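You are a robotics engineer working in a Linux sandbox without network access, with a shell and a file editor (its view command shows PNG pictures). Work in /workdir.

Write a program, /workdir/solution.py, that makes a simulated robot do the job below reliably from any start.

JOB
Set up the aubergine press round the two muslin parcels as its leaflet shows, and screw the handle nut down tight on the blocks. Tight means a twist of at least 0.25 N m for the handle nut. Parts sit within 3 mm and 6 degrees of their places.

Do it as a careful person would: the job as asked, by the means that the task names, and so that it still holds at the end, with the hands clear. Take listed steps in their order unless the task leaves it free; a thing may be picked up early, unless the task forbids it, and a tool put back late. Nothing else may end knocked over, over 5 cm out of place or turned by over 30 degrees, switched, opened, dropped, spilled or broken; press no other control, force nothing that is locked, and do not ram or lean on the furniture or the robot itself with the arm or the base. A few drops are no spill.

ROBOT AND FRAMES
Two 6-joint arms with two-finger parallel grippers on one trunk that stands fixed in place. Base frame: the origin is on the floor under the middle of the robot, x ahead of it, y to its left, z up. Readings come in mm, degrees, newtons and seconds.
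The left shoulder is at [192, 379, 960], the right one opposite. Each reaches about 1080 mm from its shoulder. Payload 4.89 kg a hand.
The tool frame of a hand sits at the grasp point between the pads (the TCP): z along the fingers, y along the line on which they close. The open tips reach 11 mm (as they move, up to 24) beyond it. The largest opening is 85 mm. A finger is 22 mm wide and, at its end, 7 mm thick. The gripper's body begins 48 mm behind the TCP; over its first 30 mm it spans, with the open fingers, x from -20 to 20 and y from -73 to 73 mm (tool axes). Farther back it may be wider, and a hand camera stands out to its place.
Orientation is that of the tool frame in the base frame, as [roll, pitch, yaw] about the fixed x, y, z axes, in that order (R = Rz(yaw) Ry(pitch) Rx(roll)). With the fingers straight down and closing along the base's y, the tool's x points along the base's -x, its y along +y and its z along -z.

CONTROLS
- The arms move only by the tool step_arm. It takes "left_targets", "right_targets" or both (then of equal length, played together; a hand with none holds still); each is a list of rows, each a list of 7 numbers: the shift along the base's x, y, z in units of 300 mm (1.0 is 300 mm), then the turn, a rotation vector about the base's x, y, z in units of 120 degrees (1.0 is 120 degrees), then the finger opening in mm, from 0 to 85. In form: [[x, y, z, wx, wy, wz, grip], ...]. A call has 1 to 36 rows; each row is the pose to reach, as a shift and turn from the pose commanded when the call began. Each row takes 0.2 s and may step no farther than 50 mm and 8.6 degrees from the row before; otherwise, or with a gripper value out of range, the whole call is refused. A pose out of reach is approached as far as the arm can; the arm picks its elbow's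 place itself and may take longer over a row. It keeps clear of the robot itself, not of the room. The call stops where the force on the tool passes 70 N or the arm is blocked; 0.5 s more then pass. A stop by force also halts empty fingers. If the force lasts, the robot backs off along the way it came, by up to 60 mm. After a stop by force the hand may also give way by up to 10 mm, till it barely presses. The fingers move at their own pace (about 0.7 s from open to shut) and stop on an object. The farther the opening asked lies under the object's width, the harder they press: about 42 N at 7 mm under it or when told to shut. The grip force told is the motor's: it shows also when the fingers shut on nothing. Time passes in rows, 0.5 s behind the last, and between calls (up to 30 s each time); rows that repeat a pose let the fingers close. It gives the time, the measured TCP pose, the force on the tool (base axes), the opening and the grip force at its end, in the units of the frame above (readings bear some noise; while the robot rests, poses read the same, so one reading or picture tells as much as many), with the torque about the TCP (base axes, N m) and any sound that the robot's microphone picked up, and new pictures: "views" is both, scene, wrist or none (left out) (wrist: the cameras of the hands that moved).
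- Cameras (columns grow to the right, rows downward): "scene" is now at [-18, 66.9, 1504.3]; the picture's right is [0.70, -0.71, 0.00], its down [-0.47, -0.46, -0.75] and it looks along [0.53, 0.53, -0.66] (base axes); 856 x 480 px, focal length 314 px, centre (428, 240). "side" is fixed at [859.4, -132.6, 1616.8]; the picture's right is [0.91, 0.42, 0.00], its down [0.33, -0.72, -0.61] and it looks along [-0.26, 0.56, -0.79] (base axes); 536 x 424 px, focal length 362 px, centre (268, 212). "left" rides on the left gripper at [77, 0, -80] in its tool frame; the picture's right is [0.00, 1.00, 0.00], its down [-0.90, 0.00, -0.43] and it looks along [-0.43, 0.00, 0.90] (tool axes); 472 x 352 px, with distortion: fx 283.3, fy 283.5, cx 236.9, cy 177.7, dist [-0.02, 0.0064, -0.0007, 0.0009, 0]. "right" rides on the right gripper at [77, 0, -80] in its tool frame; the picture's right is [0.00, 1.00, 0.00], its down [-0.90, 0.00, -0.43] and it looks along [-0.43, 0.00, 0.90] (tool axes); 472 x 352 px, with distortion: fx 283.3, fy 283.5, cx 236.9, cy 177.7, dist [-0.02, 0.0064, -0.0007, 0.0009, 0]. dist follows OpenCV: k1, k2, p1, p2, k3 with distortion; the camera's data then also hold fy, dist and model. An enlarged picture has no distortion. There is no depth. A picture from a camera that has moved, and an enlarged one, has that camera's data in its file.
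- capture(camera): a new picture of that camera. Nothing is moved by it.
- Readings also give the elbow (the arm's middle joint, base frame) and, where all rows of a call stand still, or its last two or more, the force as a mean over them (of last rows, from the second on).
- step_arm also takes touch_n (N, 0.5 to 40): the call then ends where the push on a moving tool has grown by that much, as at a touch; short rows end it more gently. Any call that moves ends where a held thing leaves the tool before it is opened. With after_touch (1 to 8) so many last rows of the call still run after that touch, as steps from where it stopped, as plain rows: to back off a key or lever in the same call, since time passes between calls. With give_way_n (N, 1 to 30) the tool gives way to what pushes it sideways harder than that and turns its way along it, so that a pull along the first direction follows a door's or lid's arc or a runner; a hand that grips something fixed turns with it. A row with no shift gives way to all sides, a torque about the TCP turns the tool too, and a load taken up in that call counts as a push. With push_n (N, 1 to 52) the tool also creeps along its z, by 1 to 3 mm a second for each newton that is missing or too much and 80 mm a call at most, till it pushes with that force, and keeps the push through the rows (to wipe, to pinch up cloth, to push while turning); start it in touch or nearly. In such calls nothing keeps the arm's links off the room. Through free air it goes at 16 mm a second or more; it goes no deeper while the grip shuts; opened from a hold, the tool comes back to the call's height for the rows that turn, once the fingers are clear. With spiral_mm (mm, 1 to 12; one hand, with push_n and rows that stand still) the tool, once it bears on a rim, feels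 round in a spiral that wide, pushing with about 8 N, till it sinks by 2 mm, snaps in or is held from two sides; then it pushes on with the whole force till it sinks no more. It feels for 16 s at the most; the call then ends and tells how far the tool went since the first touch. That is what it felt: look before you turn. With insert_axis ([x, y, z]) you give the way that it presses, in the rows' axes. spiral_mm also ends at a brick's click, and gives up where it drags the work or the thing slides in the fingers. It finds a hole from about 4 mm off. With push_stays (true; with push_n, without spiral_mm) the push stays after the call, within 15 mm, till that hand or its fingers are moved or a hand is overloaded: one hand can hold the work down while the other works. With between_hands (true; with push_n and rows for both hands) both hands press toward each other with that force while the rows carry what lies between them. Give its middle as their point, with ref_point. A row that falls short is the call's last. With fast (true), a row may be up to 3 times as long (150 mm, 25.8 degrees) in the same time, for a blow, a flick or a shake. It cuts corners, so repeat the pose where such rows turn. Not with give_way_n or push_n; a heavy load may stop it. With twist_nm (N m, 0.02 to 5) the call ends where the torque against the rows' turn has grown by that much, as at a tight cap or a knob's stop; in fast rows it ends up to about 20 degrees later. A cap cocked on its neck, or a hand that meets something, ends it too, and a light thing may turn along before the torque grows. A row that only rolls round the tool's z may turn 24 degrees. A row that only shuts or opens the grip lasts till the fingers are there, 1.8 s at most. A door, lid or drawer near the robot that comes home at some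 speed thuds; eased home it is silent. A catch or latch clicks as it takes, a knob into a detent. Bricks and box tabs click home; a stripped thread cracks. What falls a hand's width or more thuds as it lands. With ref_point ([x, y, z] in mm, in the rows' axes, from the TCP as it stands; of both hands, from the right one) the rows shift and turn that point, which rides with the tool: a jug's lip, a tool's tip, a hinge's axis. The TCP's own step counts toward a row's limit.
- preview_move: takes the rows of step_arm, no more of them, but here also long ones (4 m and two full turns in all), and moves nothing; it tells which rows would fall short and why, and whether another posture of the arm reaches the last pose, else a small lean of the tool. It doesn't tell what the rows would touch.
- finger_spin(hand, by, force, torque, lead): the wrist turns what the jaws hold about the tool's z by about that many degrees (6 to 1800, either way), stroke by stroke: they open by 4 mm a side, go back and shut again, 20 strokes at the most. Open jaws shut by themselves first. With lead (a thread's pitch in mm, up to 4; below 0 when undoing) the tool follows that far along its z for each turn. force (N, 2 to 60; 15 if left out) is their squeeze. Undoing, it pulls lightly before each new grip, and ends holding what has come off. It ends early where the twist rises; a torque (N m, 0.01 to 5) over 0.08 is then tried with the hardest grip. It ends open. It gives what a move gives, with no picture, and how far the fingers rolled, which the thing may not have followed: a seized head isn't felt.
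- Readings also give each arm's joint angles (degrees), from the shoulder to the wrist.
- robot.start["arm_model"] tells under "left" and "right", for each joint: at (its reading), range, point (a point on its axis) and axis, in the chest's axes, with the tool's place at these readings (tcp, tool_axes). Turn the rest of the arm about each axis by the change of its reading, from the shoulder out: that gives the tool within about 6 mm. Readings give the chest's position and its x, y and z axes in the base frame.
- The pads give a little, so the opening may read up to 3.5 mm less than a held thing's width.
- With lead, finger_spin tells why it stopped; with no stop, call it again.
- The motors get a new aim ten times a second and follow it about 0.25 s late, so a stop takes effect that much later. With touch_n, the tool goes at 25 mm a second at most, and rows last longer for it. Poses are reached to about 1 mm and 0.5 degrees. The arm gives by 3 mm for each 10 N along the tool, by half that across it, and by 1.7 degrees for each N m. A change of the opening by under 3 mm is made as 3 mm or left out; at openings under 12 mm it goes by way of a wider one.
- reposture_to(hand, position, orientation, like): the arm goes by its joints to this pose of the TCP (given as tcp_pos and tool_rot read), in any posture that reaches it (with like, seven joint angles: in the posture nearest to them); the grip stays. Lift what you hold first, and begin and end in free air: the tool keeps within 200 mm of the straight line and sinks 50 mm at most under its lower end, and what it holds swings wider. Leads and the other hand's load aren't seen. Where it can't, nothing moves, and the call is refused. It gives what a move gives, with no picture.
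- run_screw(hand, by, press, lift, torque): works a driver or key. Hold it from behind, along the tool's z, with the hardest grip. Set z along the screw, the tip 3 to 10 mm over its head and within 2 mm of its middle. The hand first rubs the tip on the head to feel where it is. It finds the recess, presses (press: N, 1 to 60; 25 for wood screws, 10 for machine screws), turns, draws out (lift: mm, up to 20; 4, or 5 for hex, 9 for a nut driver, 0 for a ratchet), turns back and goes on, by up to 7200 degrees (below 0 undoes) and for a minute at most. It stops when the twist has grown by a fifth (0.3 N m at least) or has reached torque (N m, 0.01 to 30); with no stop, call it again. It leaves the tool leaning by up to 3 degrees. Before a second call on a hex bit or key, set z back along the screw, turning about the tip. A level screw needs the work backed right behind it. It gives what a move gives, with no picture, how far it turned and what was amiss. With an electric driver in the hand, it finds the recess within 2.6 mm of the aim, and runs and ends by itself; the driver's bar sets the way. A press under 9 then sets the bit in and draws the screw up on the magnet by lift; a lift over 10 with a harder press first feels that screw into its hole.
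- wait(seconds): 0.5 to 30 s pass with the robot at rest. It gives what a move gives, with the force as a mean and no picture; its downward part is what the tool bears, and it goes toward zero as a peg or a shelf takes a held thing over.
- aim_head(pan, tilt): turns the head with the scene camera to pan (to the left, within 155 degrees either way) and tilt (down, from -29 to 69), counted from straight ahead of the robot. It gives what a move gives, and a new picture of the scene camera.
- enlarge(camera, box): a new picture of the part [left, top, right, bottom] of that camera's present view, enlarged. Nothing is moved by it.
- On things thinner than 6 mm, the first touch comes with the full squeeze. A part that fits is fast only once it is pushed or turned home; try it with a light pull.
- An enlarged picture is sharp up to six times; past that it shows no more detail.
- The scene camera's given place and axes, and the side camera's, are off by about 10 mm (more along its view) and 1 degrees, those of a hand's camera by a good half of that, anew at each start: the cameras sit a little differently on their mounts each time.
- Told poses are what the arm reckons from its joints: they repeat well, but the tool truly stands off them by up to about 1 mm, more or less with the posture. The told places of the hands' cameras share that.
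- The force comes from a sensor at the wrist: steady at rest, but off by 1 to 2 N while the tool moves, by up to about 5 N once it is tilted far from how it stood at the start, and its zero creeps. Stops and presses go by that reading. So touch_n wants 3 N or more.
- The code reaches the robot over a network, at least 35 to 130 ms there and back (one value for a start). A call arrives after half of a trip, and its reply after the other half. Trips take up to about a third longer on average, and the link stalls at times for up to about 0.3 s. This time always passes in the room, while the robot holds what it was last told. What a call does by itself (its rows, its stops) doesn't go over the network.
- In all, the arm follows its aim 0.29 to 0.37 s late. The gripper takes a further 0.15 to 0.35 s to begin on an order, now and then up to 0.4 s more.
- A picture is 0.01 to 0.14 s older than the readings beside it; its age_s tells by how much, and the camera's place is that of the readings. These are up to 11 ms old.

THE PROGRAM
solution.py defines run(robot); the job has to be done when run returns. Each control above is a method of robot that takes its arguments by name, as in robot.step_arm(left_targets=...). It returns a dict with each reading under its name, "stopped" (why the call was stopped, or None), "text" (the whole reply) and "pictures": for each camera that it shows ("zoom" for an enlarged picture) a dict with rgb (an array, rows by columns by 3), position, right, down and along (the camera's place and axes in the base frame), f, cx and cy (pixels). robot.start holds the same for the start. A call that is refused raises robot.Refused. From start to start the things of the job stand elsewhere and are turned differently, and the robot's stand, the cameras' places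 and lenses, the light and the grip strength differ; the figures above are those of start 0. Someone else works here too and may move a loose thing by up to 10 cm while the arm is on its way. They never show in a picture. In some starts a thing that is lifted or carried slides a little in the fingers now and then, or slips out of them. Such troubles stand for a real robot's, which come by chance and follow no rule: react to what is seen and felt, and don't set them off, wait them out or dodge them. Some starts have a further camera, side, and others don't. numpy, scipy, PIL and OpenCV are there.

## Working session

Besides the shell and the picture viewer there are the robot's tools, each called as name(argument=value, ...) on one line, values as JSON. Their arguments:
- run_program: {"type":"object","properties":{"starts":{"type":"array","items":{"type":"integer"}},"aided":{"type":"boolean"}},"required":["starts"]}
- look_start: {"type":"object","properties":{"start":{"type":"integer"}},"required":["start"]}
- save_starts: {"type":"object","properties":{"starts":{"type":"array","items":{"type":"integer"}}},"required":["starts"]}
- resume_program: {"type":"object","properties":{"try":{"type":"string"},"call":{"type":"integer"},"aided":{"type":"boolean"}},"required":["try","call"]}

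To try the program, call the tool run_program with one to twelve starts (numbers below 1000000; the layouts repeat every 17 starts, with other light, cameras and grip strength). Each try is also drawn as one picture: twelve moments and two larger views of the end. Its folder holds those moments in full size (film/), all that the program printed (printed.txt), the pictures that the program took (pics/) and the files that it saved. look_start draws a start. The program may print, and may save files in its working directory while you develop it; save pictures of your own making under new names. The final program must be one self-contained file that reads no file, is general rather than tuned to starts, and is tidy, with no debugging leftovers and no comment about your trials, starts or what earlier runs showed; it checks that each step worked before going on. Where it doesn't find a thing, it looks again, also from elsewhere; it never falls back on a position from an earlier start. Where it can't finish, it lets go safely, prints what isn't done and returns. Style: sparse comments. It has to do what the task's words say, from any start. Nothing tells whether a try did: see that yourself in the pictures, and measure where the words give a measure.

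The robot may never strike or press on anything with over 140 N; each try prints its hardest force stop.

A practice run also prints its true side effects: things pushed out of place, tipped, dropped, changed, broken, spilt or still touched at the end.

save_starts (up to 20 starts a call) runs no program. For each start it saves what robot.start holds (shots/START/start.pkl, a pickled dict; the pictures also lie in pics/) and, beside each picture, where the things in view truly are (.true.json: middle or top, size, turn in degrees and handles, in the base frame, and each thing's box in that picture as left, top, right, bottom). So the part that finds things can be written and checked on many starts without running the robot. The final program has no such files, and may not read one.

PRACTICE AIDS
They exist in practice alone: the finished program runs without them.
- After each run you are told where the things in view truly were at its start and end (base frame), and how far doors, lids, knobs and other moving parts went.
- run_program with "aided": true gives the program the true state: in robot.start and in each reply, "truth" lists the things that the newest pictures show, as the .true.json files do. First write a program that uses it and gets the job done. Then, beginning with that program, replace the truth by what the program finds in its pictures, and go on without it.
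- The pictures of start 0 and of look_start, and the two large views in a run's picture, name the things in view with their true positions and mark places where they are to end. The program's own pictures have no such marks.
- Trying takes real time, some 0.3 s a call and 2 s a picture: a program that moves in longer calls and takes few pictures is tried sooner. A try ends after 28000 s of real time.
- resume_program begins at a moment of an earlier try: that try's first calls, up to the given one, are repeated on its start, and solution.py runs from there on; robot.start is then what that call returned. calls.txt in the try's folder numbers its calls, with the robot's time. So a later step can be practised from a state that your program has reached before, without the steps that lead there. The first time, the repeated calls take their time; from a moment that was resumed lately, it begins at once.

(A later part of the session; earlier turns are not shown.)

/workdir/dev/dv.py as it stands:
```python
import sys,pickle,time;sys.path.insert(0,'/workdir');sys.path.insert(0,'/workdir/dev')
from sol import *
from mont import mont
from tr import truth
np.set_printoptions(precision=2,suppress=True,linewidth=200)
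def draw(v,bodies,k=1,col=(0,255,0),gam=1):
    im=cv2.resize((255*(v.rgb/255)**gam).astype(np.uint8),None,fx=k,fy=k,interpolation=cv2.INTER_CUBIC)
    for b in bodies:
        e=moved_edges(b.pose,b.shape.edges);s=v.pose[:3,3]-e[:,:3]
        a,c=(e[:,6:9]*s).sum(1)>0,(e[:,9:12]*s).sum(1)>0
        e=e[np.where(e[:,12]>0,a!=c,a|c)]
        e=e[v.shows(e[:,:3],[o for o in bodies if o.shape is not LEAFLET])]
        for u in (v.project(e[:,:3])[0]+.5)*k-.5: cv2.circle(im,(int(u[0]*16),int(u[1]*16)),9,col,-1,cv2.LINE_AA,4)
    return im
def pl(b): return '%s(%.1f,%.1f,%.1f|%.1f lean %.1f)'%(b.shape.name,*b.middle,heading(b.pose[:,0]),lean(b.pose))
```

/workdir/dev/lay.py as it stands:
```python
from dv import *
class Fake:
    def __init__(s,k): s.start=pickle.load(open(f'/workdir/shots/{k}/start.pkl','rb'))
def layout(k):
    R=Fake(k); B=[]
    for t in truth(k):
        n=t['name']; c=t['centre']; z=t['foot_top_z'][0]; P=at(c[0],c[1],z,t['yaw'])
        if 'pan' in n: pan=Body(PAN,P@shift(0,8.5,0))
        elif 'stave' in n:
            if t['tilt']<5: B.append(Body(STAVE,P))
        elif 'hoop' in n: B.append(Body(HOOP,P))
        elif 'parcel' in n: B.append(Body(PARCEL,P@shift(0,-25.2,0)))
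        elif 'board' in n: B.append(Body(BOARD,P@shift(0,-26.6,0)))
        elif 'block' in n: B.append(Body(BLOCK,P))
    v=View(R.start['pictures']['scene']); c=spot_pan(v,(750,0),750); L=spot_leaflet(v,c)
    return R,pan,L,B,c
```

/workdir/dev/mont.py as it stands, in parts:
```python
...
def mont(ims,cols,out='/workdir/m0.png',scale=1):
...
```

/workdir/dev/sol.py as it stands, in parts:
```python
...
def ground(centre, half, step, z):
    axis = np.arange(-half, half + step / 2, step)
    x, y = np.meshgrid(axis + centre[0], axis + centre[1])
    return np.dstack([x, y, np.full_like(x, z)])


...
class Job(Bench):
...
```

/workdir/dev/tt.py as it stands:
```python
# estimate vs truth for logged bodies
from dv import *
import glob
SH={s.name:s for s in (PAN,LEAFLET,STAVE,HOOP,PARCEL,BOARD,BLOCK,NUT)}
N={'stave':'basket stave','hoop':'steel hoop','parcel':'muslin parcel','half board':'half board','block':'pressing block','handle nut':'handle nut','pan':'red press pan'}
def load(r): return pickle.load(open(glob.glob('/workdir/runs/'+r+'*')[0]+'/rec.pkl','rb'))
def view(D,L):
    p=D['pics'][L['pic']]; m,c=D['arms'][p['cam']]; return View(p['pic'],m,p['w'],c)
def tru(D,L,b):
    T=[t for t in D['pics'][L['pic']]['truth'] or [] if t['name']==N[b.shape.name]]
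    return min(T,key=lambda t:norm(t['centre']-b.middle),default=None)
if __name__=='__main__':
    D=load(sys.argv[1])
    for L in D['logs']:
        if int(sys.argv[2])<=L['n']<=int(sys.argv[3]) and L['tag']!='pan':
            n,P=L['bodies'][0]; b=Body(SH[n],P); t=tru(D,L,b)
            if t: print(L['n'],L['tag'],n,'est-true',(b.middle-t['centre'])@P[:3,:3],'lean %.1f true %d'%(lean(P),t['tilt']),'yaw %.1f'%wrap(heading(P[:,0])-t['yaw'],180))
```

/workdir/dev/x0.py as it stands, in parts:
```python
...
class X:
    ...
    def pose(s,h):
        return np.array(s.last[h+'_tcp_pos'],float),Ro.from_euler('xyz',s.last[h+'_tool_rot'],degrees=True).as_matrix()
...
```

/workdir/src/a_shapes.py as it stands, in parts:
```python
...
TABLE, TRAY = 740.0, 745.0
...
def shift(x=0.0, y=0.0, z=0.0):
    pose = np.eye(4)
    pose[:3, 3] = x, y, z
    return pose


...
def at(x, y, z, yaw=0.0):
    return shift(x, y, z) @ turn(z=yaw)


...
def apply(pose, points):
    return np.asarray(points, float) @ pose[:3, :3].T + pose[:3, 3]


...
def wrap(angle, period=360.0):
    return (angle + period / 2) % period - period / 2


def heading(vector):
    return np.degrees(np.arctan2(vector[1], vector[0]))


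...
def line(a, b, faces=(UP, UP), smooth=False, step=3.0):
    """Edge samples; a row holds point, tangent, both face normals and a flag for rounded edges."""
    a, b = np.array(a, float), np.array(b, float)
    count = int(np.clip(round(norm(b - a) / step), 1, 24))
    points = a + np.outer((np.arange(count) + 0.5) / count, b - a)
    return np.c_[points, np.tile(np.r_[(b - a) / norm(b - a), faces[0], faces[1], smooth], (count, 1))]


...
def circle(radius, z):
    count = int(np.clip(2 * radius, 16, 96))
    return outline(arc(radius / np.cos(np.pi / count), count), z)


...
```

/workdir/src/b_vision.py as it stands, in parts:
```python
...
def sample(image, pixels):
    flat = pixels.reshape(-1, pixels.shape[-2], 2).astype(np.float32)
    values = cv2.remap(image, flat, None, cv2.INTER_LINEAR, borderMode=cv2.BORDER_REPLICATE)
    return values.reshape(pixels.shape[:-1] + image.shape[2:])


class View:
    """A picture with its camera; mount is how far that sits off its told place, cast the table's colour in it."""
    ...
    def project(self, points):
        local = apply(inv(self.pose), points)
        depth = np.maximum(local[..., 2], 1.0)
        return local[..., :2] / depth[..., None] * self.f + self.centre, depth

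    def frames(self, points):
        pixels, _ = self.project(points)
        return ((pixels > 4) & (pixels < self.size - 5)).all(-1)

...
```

View /workdir/m0.png

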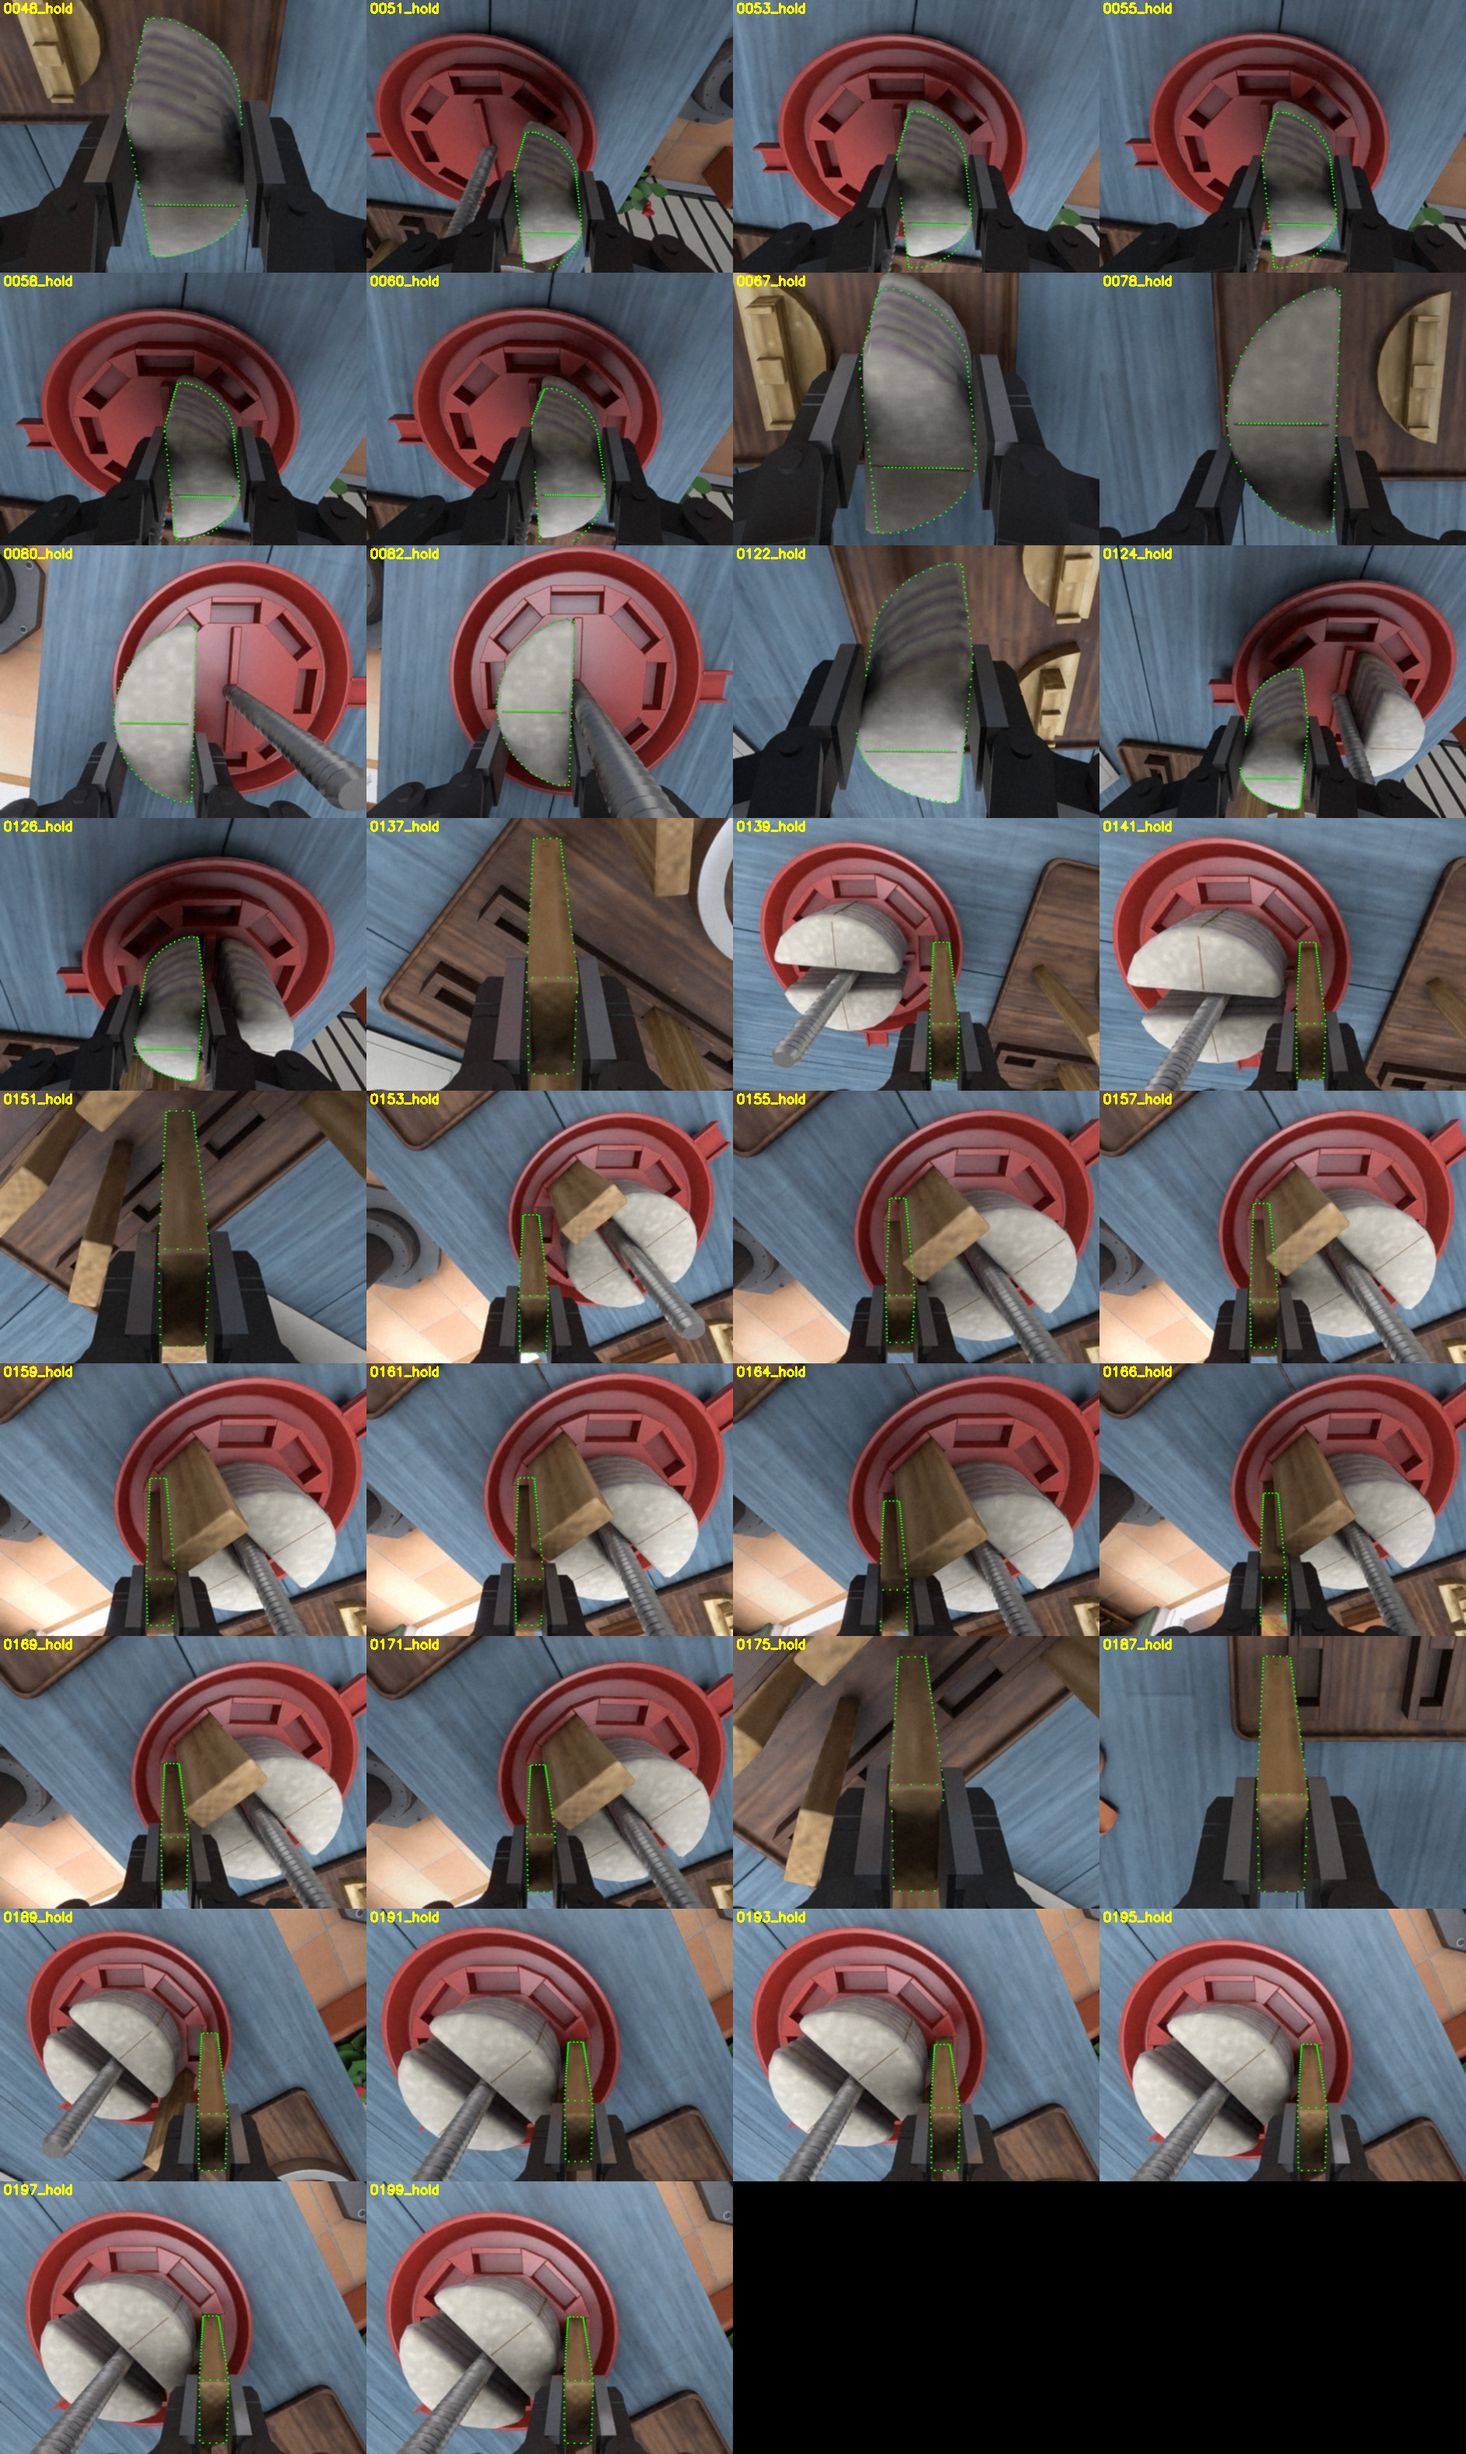

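```bash
cd /workdir/dev; cat mont.py; cat > q.py <<'E'
from mont import *
import glob
ims=[np.array(Image.open(glob.glob('/workdir/shots/%d/pics/*scene.png'%k)[0]).convert('RGB')) for k in (9,3,6,12)]
mont(ims,2)
E
python q.py
```

```text
import numpy as np, cv2
from PIL import Image
def mont(ims,cols,out='/workdir/m0.png',scale=1):
    ims=[np.asarray(i) for i in ims]
    ims=[np.dstack([i]*3) if i.ndim==2 else i for i in ims]
    h=max(i.shape[0] for i in ims);w=max(i.shape[1] for i in ims)
    rows=-(-len(ims)//cols);W=np.zeros((rows*h,cols*w,3),np.uint8)
    for k,i in enumerate(ims): W[k//cols*h:k//cols*h+i.shape[0],k%cols*w:k%cols*w+i.shape[1]]=i[...,:3]
    if scale!=1: W=cv2.resize(W,None,fx=scale,fy=scale,interpolation=cv2.INTER_AREA if scale<1 else cv2.INTER_CUBIC)
    Image.fromarray(W).save(out)
```

View /workdir/m0.png

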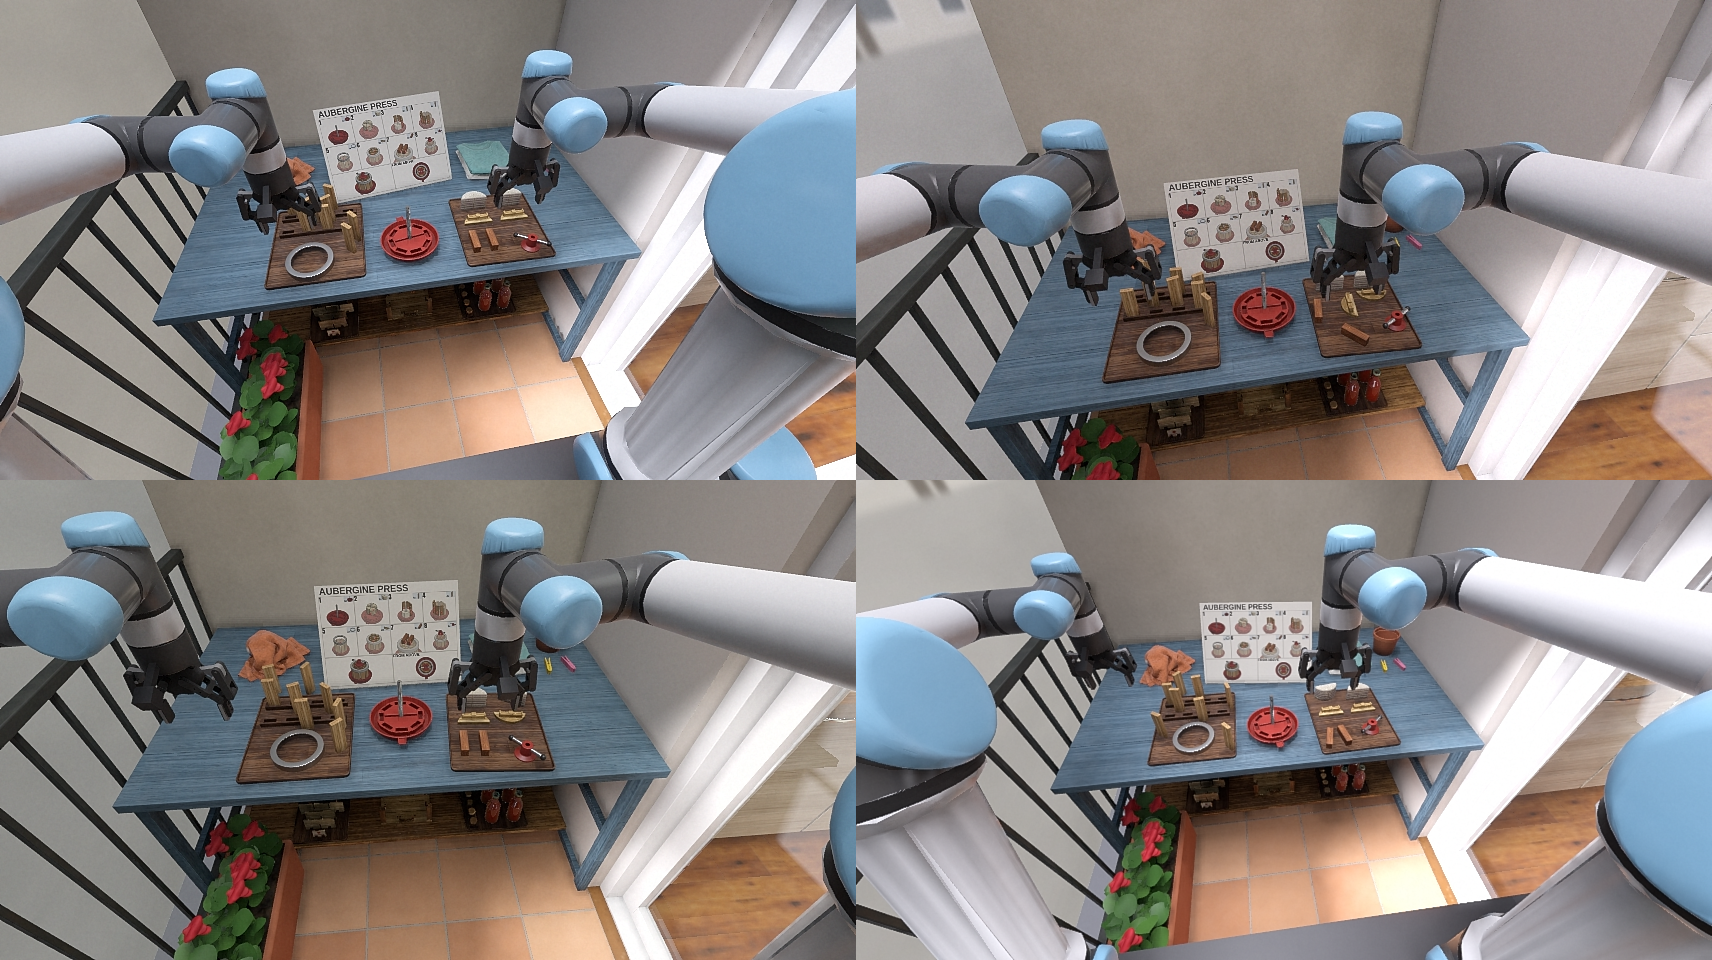

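```bash
cd /workdir/dev; cat > q.py <<'E'
from lay import *
from mont import mont
ims=[]
for k in range(17):
    R,pan,L,B,c=layout(k)
    v=View(R.start['pictures']['scene']); Fr=at(*c,TABLE,heading(L.pose[:,0]))
    g=ground((0,0),1000,5,0)[40:320]
    im=(sample(v.rgb,v.project(apply(Fr,g))[0])*v.frames(apply(Fr,g))[...,None]).astype(np.uint8).copy()
    def px(p): q=apply(inv(Fr),p); return int((q[0]+1000)/5),int((q[1]+1000)/5-40)
    for x in (-700,-600,600,700): cv2.line(im,(200+x//5,0),(200+x//5,280),(255,255,0),1)
    J=Job(R)
    for a in J.arms:
        cv2.circle(im,px(a.shoulder),4,(255,0,255),-1); cv2.circle(im,px(a.pose[:3,3]),4,(0,255,0),-1); cv2.circle(im,px(np.array(R.start[a.name+'_elbow'])),4,(255,0,0),-1)
    print(k,'yaw %.0f'%heading(Fr[:,0]),[apply(inv(Fr),p)[:2].round() for a in J.arms for p in (a.shoulder,a.pose[:3,3],np.array(R.start[a.name+'_elbow']))])
    im=im[::-1].copy(); cv2.putText(im,str(k),(4,16),0,.6,(255,255,255),2); ims.append(im)
mont(ims,4)
E
python q.py | sed 's/array//g'
```

```text
0 yaw -38 [([-460., -401.]), ([-482.,   46.]), ([-432., -454.]), ([   54., -1066.]), ([  92., -441.]), ([  86., -927.])]
1 yaw -90 [([-551., -685.]), ([-318., -151.]), ([-528., -597.]), ([ 289., -688.]), ([ 136., -106.]), ([ 279., -592.])]
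2 yaw -95 [([-396., -771.]), ([-393., -132.]), ([-419., -626.]), ([ 440., -695.]), ([ 229., -225.]), ([ 429., -671.])]
3 yaw -86 [([-581., -693.]), ([-287., -193.]), ([-551., -618.]), ([ 257., -752.]), ([ 102., -290.]), ([ 251., -767.])]
4 yaw -93 [([-336., -783.]), ([-415., -189.]), ([-362., -693.]), ([ 503., -741.]), ([ 210., -225.]), ([ 469., -650.])]
5 yaw -98 [([-276., -836.]), ([-249., -278.]), ([-279., -781.]), ([ 556., -725.]), ([ 283., -234.]), ([ 532., -662.])]
6 yaw -86 [([-472., -717.]), ([-338., -256.]), ([-464., -741.]), ([ 367., -773.]), ([ 149., -284.]), ([ 353., -736.])]
7 yaw -85 [([-566., -772.]), ([-284., -323.]), ([-551., -747.]), ([ 271., -847.]), ([ 143., -292.]), ([ 264., -774.])]
8 yaw -87 [([-550., -677.]), ([-265., -216.]), ([-532., -643.]), ([ 288., -726.]), ([ 209., -134.]), ([ 290., -633.])]
9 yaw -81 [([-619., -621.]), ([-311., -142.]), ([-586., -547.]), ([ 210., -754.]), ([ 174., -222.]), ([ 212., -705.])]
10 yaw -91 [([-509., -784.]), ([-251., -210.]), ([-475., -655.]), ([ 331., -773.]), ([ 287., -133.]), ([ 346., -622.])]
11 yaw -94 [([-396., -751.]), ([-314., -102.]), ([-402., -591.]), ([ 442., -689.]), ([ 174., -239.]), ([ 428., -668.])]
12 yaw -95 [([-423., -729.]), ([-405.,  -86.]), ([-443., -582.]), ([ 414., -662.]), ([ 134., -211.]), ([ 399., -639.])]
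13 yaw -93 [([-480., -774.]), ([-355., -220.]), ([-473., -706.]), ([ 359., -724.]), ([ 171., -222.]), ([ 348., -682.])]
14 yaw -85 [([-547., -660.]), ([-392.,  -89.]), ([-536., -564.]), ([ 290., -728.]), ([ 205., -191.]), ([ 287., -688.])]
15 yaw -93 [([-422., -815.]), ([-393., -209.]), ([-434., -710.]), ([ 417., -777.]), ([ 209., -336.]), ([ 413., -796.])]
16 yaw -103 [([-344., -788.]), ([-240., -291.]), ([-337., -787.]), ([ 475., -598.]), ([ 146., -109.]), ([ 433., -510.])]
```

View /workdir/m0.png

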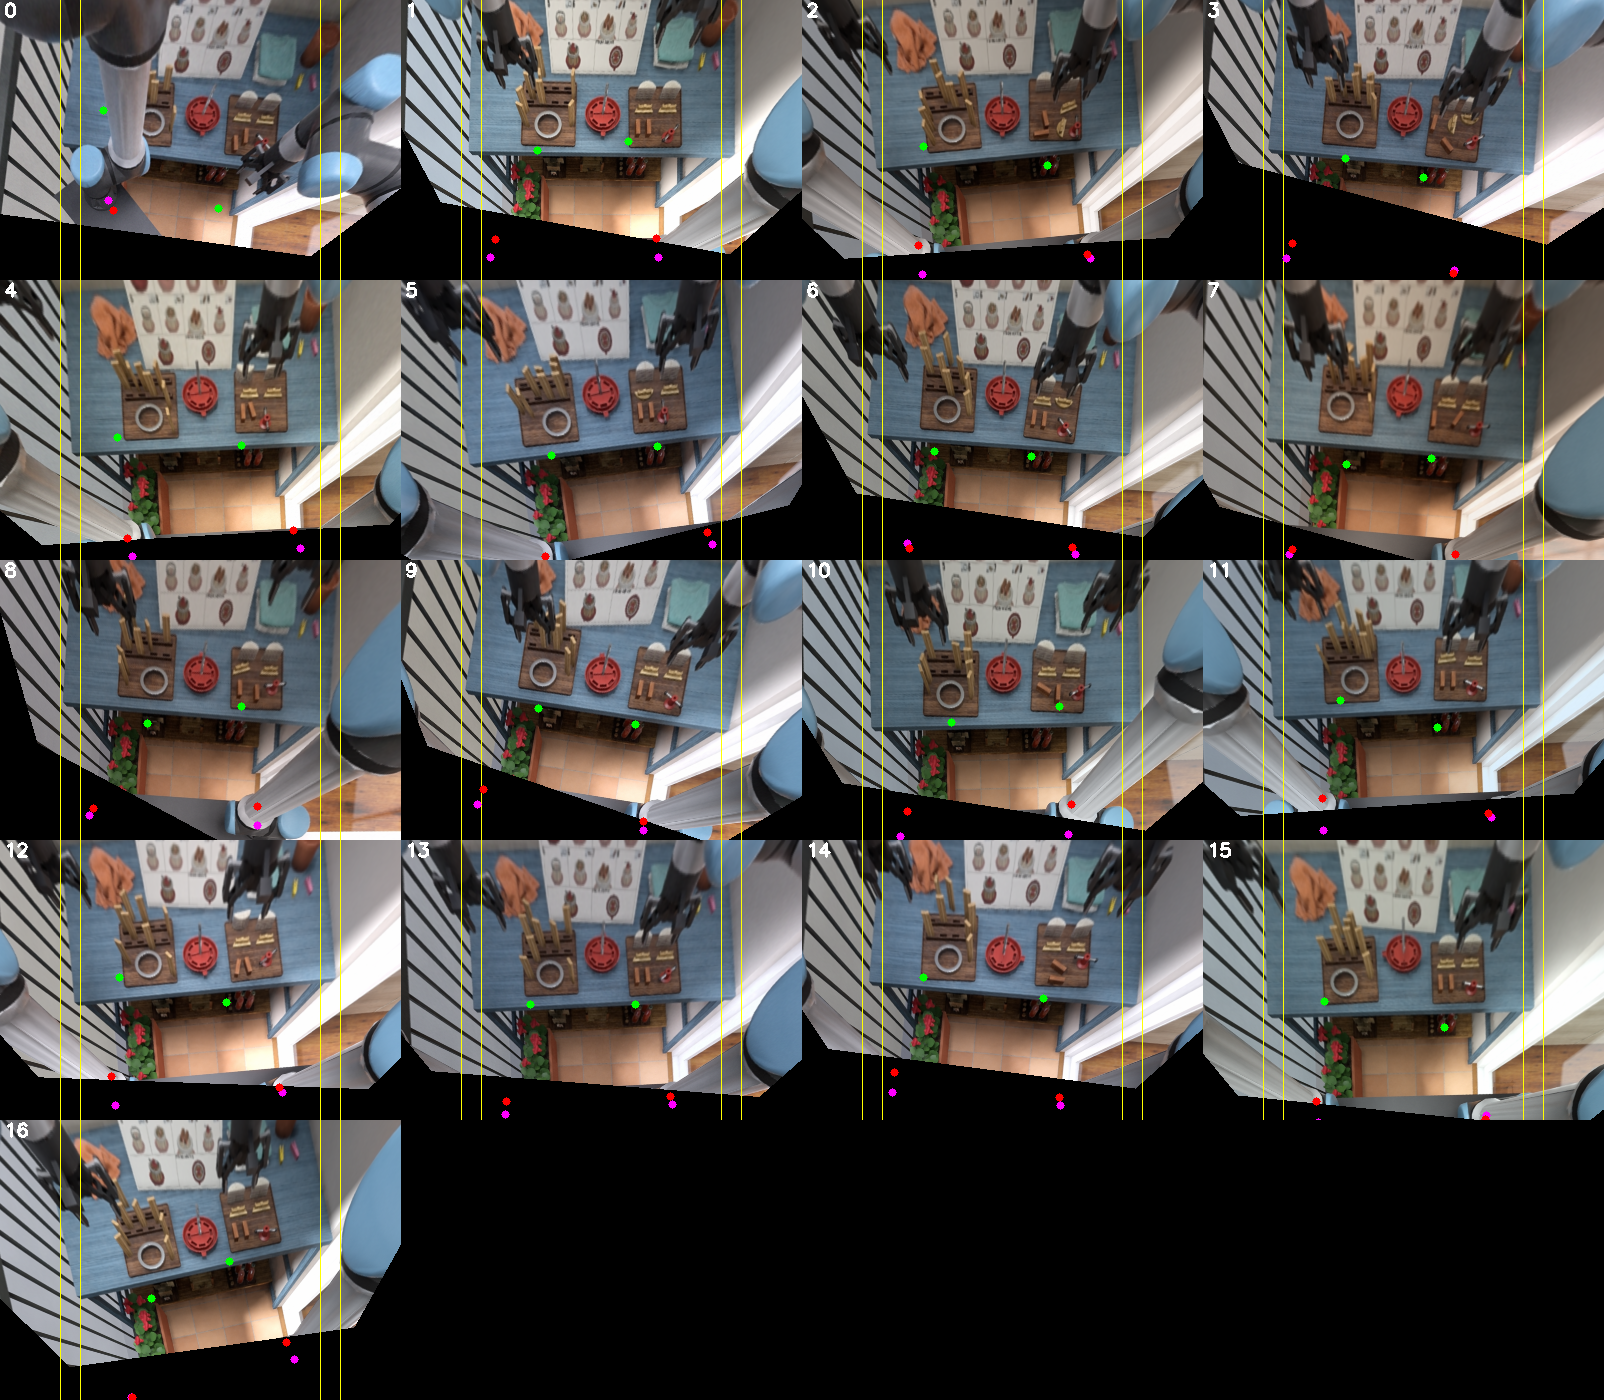

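```bash
cd /workdir; awk '$1>=355 && $1<=400' runs/015_start9/log.txt | sed 's/  */ /g' | cut -c1-170; cd dev; cat > q.py <<'E'
from tt import *
D=load('015_start9')
for p in D['pics']:
    if 360<=p['n']<=392 and p['truth']:
        pan=[t for t in p['truth'] if 'pan' in t['name']]
        if not pan: continue
        P=inv(at(*pan[0]['centre'][:2],TABLE,pan[0]['yaw'])@shift(0,8.5,0))
        print(p['n'],pan[0]['centre'],pan[0]['yaw'],[(t['name'][:6],apply(P,t['centre']).round(1).tolist(),t['yaw']-pan[0]['yaw'],t['tilt']) for t in p['truth'] if ('board' in t['name'] or p['n']<372 and 'stave' in t['name']) and norm(apply(P,t['centre'])[:2])<100])
E
python q.py | cut -c1-600
```

```text
 355 663s look half board(812.7,-291.4,758.0|-90.9 lean 0.0) [0.17 0.12 0. ] 0.90
 356 665s grip 12.80 34.90 [0. 0.1 0.2]
 358 666s hold [-0.36 0.05 -0. 0.05 -0.01 0.1 ] 0.82 12.80
 360 670s hold [-0.02 0.1 0.05 0.06 -0.01 0.1 ] 0.92 12.80
 361 674s set_down [-0.12 -0.19 -0.17 -0.09 0.18 0.27] [-0.1 0.1 0.1] stopped in row 13 (right
 363 677s === ck 11
 363 677s plan 11 half board(898.6,-147.8,753.0|0.0 lean 0.0) right 0.00 12.40 28.40 1.22 direct
 366 684s look half board(898.7,-148.2,753.0|0.3 lean 0.0) [ 0.16 -0.41 0. ] 0.92
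 367 687s down [ 0.04 0.32 1.04 -0.4 0.1 0.35] [-0.1 -0.6 -0.4] None
 368 687s look half board(898.7,-147.8,753.0|0.2 lean 0.0) [-0. 0.42 0. ] 0.84
 369 689s grip 12.80 34.20 [-0.6 -0.2 0.1]
 371 690s hold [ 0.28 -0.01 0.04 0.01 0.01 0.02] 0.84 12.80
 373 695s hold [-0.05 0.05 0.01 0.03 0.01 -0.04] 0.79 12.80
 373 695s pan [1.08 1.23 0.33] 0.83
 374 698s set [ -0.57 0.41 -32.85 0.11 -0.05 -0.06] [-0.7 -0.1 -0.8] [ 0.01 -0.11 -0.01] stopped in row 9 (right 
 375 698s hold [-0.47 0. -0.01 -0.02 0.02 -0.08] 0.79 12.80
 375 698s pan [-0.3 -0.36 0. ] 0.80
 375 698s seat [ 0.57 -0.22 33.03] 0.21 height 33.03
 377 700s hold [-0.08 0.03 -0.02 -0. 0.02 -0.09] 0.74 12.80
 377 700s pan [0.01 0.15 0.05] 0.78
 378 703s set [ -0.21 -0. -31.48 0.06 0.43 -0.32] [-0.4 0.2 -0.7] [-0.03 -0.06 -0.01] stopped in row 6 (right 
 379 704s STOP stopped in row 2 (right hand): the held thing left the tool; the commanded pose is now the measured one
 379 704s spiral [ -0.38 -0.28 -25.98 0.06 0.33 -0.32] [-0.8 0. -0.7] stopped in row 2 (right 
 380 704s TROUBLE the half board slipped out
 384 709s === ck 11
 390 718s find_pan pan(757.3,-67.4,812.5|101.4 lean 0.0) 0.78
 390 718s === ck 11
 390 718s plan 11 half board(810.1,-407.6,758.0|-90.6 lean 0.0) right 0.00 12.40 28.40 1.68 RELAY [ 897.34 -173.96]
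 392 732s look half board(810.5,-407.2,758.0|-90.9 lean 0.0) [0.38 0.38 0. ] 0.92
 393 734s down [-0.2 0.09 1.14 -0.1 -0.2 -0.12] [0.3 0. 0.3] None
 394 734s look half board(810.7,-407.1,758.0|-90.8 lean 0.0) [0.22 0.12 0. ] 0.92
 395 737s grip 12.80 28.20 [-0.6 -0.4 0.2]
 397 738s hold [ 0.08 0.08 0.02 0.05 -0.01 0.09] 0.83 12.80
 399 742s hold [-0.01 0.11 0.05 0.06 -0.01 0.1 ] 0.93 12.80
 400 746s set_down [ 0.24 -0.35 -0.07 0.22 0.17 -0.03] [-0.4 -0.2 0.3] stopped in row 14 (right
360 [760.0, -67.0, 813.0] 101.0 [('basket', [0.1, 54.7, 62.0], 0.0, 0), ('basket', [-38.3, -37.7, 62.0], -44.0, 0), ('basket', [38.2, -37.3, 62.0], 45.0, 0), ('basket', [0.4, -53.4, 62.0], 0.0, 0), ('basket', [37.8, 39.2, 62.0], -44.0, 0), ('basket', [-37.7, 38.6, 62.0], -134.0, 0), ('basket', [52.9, 1.6, 62.0], -90.0, 1), ('basket', [-52.2, 0.6, 62.0], -270.0, 3)]
366 [760.0, -67.0, 813.0] 101.0 [('basket', [0.1, 54.7, 62.0], 0.0, 0), ('basket', [-38.3, -37.7, 62.0], -44.0, 0), ('basket', [38.2, -37.3, 62.0], 45.0, 0), ('basket', [0.4, -53.4, 62.0], 0.0, 0), ('basket', [37.8, 39.2, 62.0], -44.0, 0), ('basket', [-37.7, 38.6, 62.0], -134.0, 0), ('basket', [52.9, 1.6, 62.0], -90.0, 1), ('basket', [-52.2, 0.6, 62.0], -270.0, 3)]
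368 [760.0, -67.0, 813.0] 101.0 [('basket', [0.1, 54.7, 62.0], 0.0, 0), ('basket', [-38.3, -37.7, 62.0], -44.0, 0), ('basket', [38.2, -37.3, 62.0], 45.0, 0), ('basket', [0.4, -53.4, 62.0], 0.0, 0), ('basket', [37.8, 39.2, 62.0], -44.0, 0), ('basket', [-37.7, 38.6, 62.0], -134.0, 0), ('basket', [52.9, 1.6, 62.0], -90.0, 1), ('basket', [-52.2, 0.6, 62.0], -270.0, 3)]
371 [760.0, -67.0, 813.0] 101.0 [('basket', [0.1, 54.7, 62.0], 0.0, 0), ('basket', [-38.3, -37.7, 62.0], -44.0, 0), ('basket', [38.2, -37.3, 62.0], 45.0, 0), ('basket', [0.4, -53.4, 62.0], 0.0, 0), ('basket', [37.8, 39.2, 62.0], -44.0, 0), ('basket', [-37.7, 38.6, 62.0], -134.0, 0), ('basket', [52.9, 1.6, 62.0], -90.0, 1), ('basket', [-52.2, 0.6, 62.0], -270.0, 3)]
373 [760.0, -67.0, 813.0] 101.0 [('half b', [-0.8, 34.4, 140.0], 0.0, 1)]
375 [760.0, -67.0, 813.0] 101.0 [('half b', [-0.2, 27.2, 123.0], 0.0, 3)]
377 [760.0, -67.0, 813.0] 101.0 [('half b', [-0.2, 27.2, 129.0], 0.0, 3)]
380 [760.0, -67.0, 813.0] 101.0 [('half b', [-1.4, 26.4, 91.0], 7.0, 0)]
386 [760.0, -67.0, 813.0] 101.0 [('half b', [-1.4, 26.4, 91.0], 7.0, 0)]
388 [760.0, -67.0, 813.0] 101.0 [('half b', [-1.4, 26.4, 91.0], 7.0, 0)]
390 [760.0, -67.0, 813.0] 101.0 [('half b', [-1.4, 26.4, 91.0], 7.0, 0)]
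392 [760.0, -67.0, 813.0] 101.0 [('half b', [-1.4, 26.4, 91.0], 7.0, 0)]
```

```bash
cd /workdir/dev; cat > ch.py <<'E'
# changes of true poses of things in the press, and of held things
from tt import *
D=load(sys.argv[1]); lo,hi=(int(a) for a in sys.argv[2:4]) if len(sys.argv)>2 else (0,9999)
known=[]; P=None
for p in D['pics']:
    if not p['truth']: continue
    pan=[t for t in p['truth'] if 'pan' in t['name']]
    if pan:
        Q=inv(at(*pan[0]['centre'][:2],TABLE,pan[0]['yaw'])@shift(0,8.5,0)); yaw=pan[0]['yaw']
        if P is not None and abs(Q-P).max()>0.01 and lo<=p['n']<=hi: print(p['n'],'PAN',pan[0]['centre'],yaw)
        P=Q
    if P is None: continue
    o=[]
    for t in p['truth']:
        c=apply(P,t['centre'])
        if 'pan' in t['name'] or norm(c[:2])>75 or c[2]>{'muslin':54,'basket':65,'steel ':112,'half b':96,'pressi':116}.get(t['name'][:6],0): continue
        s=np.r_[c,wrap(t['yaw']-yaw),t['tilt']]
        old=[k for k in known if k[0]==t['name'] and norm(k[1][:3]-c)<15]
        if old:
            d=s-old[0][1]; d[3]=wrap(d[3])
            if norm(d[:3])<1.3 and abs(d[3:]).max()<1.5 or 'hoop' in t['name'] and norm(d[:3])<1.3: continue
            old[0][1]=s
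        else: known.append([t['name'],s])
        o.append(('~' if old else '+')+t['name'].split()[-1]+' %.1f,%.1f,%.0f y%d t%d'%tuple(s))
    if o and lo<=p['n']<=hi: print(p['n'],'; '.join(o))
E
python ch.py 015_start9 0 372; echo; python ch.py 015_start1; grep -a -e plan -e placed /workdir/runs/015_start9/log.txt | sed 's/  */ /g' | cut -c1-110 | head -30
```

```text
58 +parcel -10.8,25.2,52 y-1 t1
82 ~parcel -0.6,25.2,52 y0 t0
126 +parcel -1.9,-23.4,52 y-179 t0
129 ~parcel -1.2,27.4,52 y-5 t0
141 +stave 53.9,1.4,62 y-90 t0
155 +stave 37.6,38.2,62 y-45 t0
164 ~stave 41.1,35.5,63 y-45 t6
169 ~stave 39.8,38.8,63 y-43 t3
191 ~stave 37.8,39.2,62 y-45 t0
193 ~stave 37.8,39.2,65 y-45 t0
195 ~stave 38.6,38.0,62 y-44 t2
199 ~stave 37.8,39.2,62 y-44 t1
201 ~stave 37.8,39.2,65 y-44 t1
203 ~stave 37.8,39.2,62 y-44 t0
217 +stave 0.1,54.7,62 y0 t0
231 +stave -38.7,38.8,62 y-134 t0
235 ~stave -37.5,39.5,64 y-135 t2
243 ~stave -40.2,36.0,64 y-135 t4
271 ~stave -37.7,38.6,62 y-134 t0
285 +stave -54.2,1.0,62 y91 t0
300 +stave -38.9,-35.6,63 y-44 t2
303 ~stave -38.3,-37.7,62 y-44 t0
315 +stave 0.4,-53.4,62 y0 t0
329 +stave 38.2,-37.3,62 y45 t0
350 ~stave -52.2,0.6,62 y90 t3; +hoop 0.7,0.5,106 y153 t0

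52 +parcel 2.2,24.4,52 y0 t0
68 +parcel 0.4,-24.5,52 y-179 t0
71 ~parcel 2.2,26.4,52 y-6 t0
82 +stave 53.2,-2.4,64 y90 t2
86 ~stave 54.3,-1.4,63 y90 t1
89 ~stave 54.3,-0.4,62 y90 t0
100 +stave 38.6,37.2,62 y134 t0
104 ~stave 41.5,35.1,63 y134 t5
111 ~stave 38.7,38.2,62 y135 t0
122 +stave 1.2,54.5,62 y179 t0
137 +stave -37.4,37.8,62 y44 t0
151 +stave -53.7,0.4,62 y90 t0
165 +stave -38.1,-38.2,62 y134 t0
181 +stave -0.6,-53.5,62 y179 t0
195 +stave 39.0,-38.9,62 y44 t0
227 ~stave 38.0,-37.8,62 y45 t1; +hoop -0.7,-0.5,106 y-151 t0
238 +board 1.2,26.5,91 y-1 t0
254 +board -0.6,-26.5,91 y-180 t0
268 +block -16.7,0.1,112 y-2 t0
283 +block 17.3,-0.1,112 y178 t1
297 ~parcel 1.3,27.5,52 y-6 t0
320 ~parcel -0.6,-25.5,52 y-180 t0
339 ~parcel 0.4,-24.5,52 y-180 t0
 41 94s plan 0 parcel(879.8,-409.9,770.4|-93.4 lean 0.0) right 12.00 34.50 50.50 2.09 direct
 70 160s plan 0 parcel(882.1,-293.4,770.4|-93.6 lean 0.0) right 12.00 34.50 50.50 2.09 direct
 85 188s placed 0 [ 0.82 -0.72 -0.02] 0.61 0.98
 85 188s plan 1 parcel(880.3,-410.9,770.4|-93.4 lean 0.0) right 12.00 34.50 50.50 2.47 direct
 114 243s plan 1 parcel(880.3,-398.4,770.4|-98.0 lean 0.0) right 12.00 34.50 50.50 2.47 direct
 129 274s placed 1 [-0.89 -0.51 0.06] 0.23 0.80
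 129 274s plan 2 stave(798.4,86.5,795.0|36.6 lean 0.0) left 0.00 12 28 0.00 direct
 144 299s placed 2 [0.24 0.04 0.01] 0.29 0.90
 144 299s plan 3 stave(892.5,214.9,795.0|135.2 lean 0.0) left 0.00 12 28 0.19 direct
 180 364s plan 3 stave(938.5,281.1,795.0|89.9 lean 0.0) left 0.00 12 28 2.33 direct
 206 403s placed 3 [-0.4 -0.05 -0.01] 0.72 0.94
 206 403s plan 4 stave(892.8,214.8,795.0|135.2 lean 0.0) left 0.00 12 28 0.20 direct
 220 427s placed 4 [ 0.45 0.24 -0. ] 0.37 0.90
 220 427s plan 5 stave(850.2,229.6,795.0|89.7 lean 0.0) left 0.00 12 28 0.00 direct
 260 497s plan 5 stave(751.2,102.7,795.0|40.6 lean 0.0) left 0.00 12 28 0.00 direct
 274 519s placed 5 [-0.03 0.56 0. ] 1.49 0.88
 274 519s plan 6 stave(891.6,164.5,795.0|118.6 lean 0.0) left 10.00 12 28 1.13 direct
 288 542s placed 6 [-0.24 0.51 0. ] 0.15 0.85
 288 542s plan 7 stave(638.8,13.3,790.0|180.0 lean 0.0) right 0.00 12 28 0.00 direct
 303 570s placed 7 [0.32 0.55 0. ] 0.45 0.79
 303 570s plan 8 stave(947.7,157.2,795.0|56.1 lean 0.0) left 30.00 12 28 5.49 direct
 318 598s placed 8 [0.4 0.11 0.01] 0.38 0.93
 318 598s plan 9 stave(850.3,169.7,795.0|89.2 lean 0.0) left 0.00 12 28 0.00 direct
 336 628s placed 9 [ 0.19 -0.41 -0.01] 0.76 0.85
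 336 628s plan 10 hoop(720.9,218.1,754.5|0.0 lean 0.0) left 0.00 16 32 1.20 direct
 350 652s placed 10 [0.05 1.01 0.07] 0.16 0.97
 350 652s plan 11 half board(812.1,-290.9,758.0|-90.6 lean 0.0) right 0.00 12.40 28.40 0.75 RELAY [ 898.69 -17
 363 677s plan 11 half board(898.6,-147.8,753.0|0.0 lean 0.0) right 0.00 12.40 28.40 1.22 direct
 390 718s plan 11 half board(810.1,-407.6,758.0|-90.6 lean 0.0) right 0.00 12.40 28.40 1.68 RELAY [ 897.34 -17
 402 749s plan 11 half board(897.6,-147.7,753.0|0.0 lean 0.0) right 0.00 12.40 28.40 2.17 direct
```

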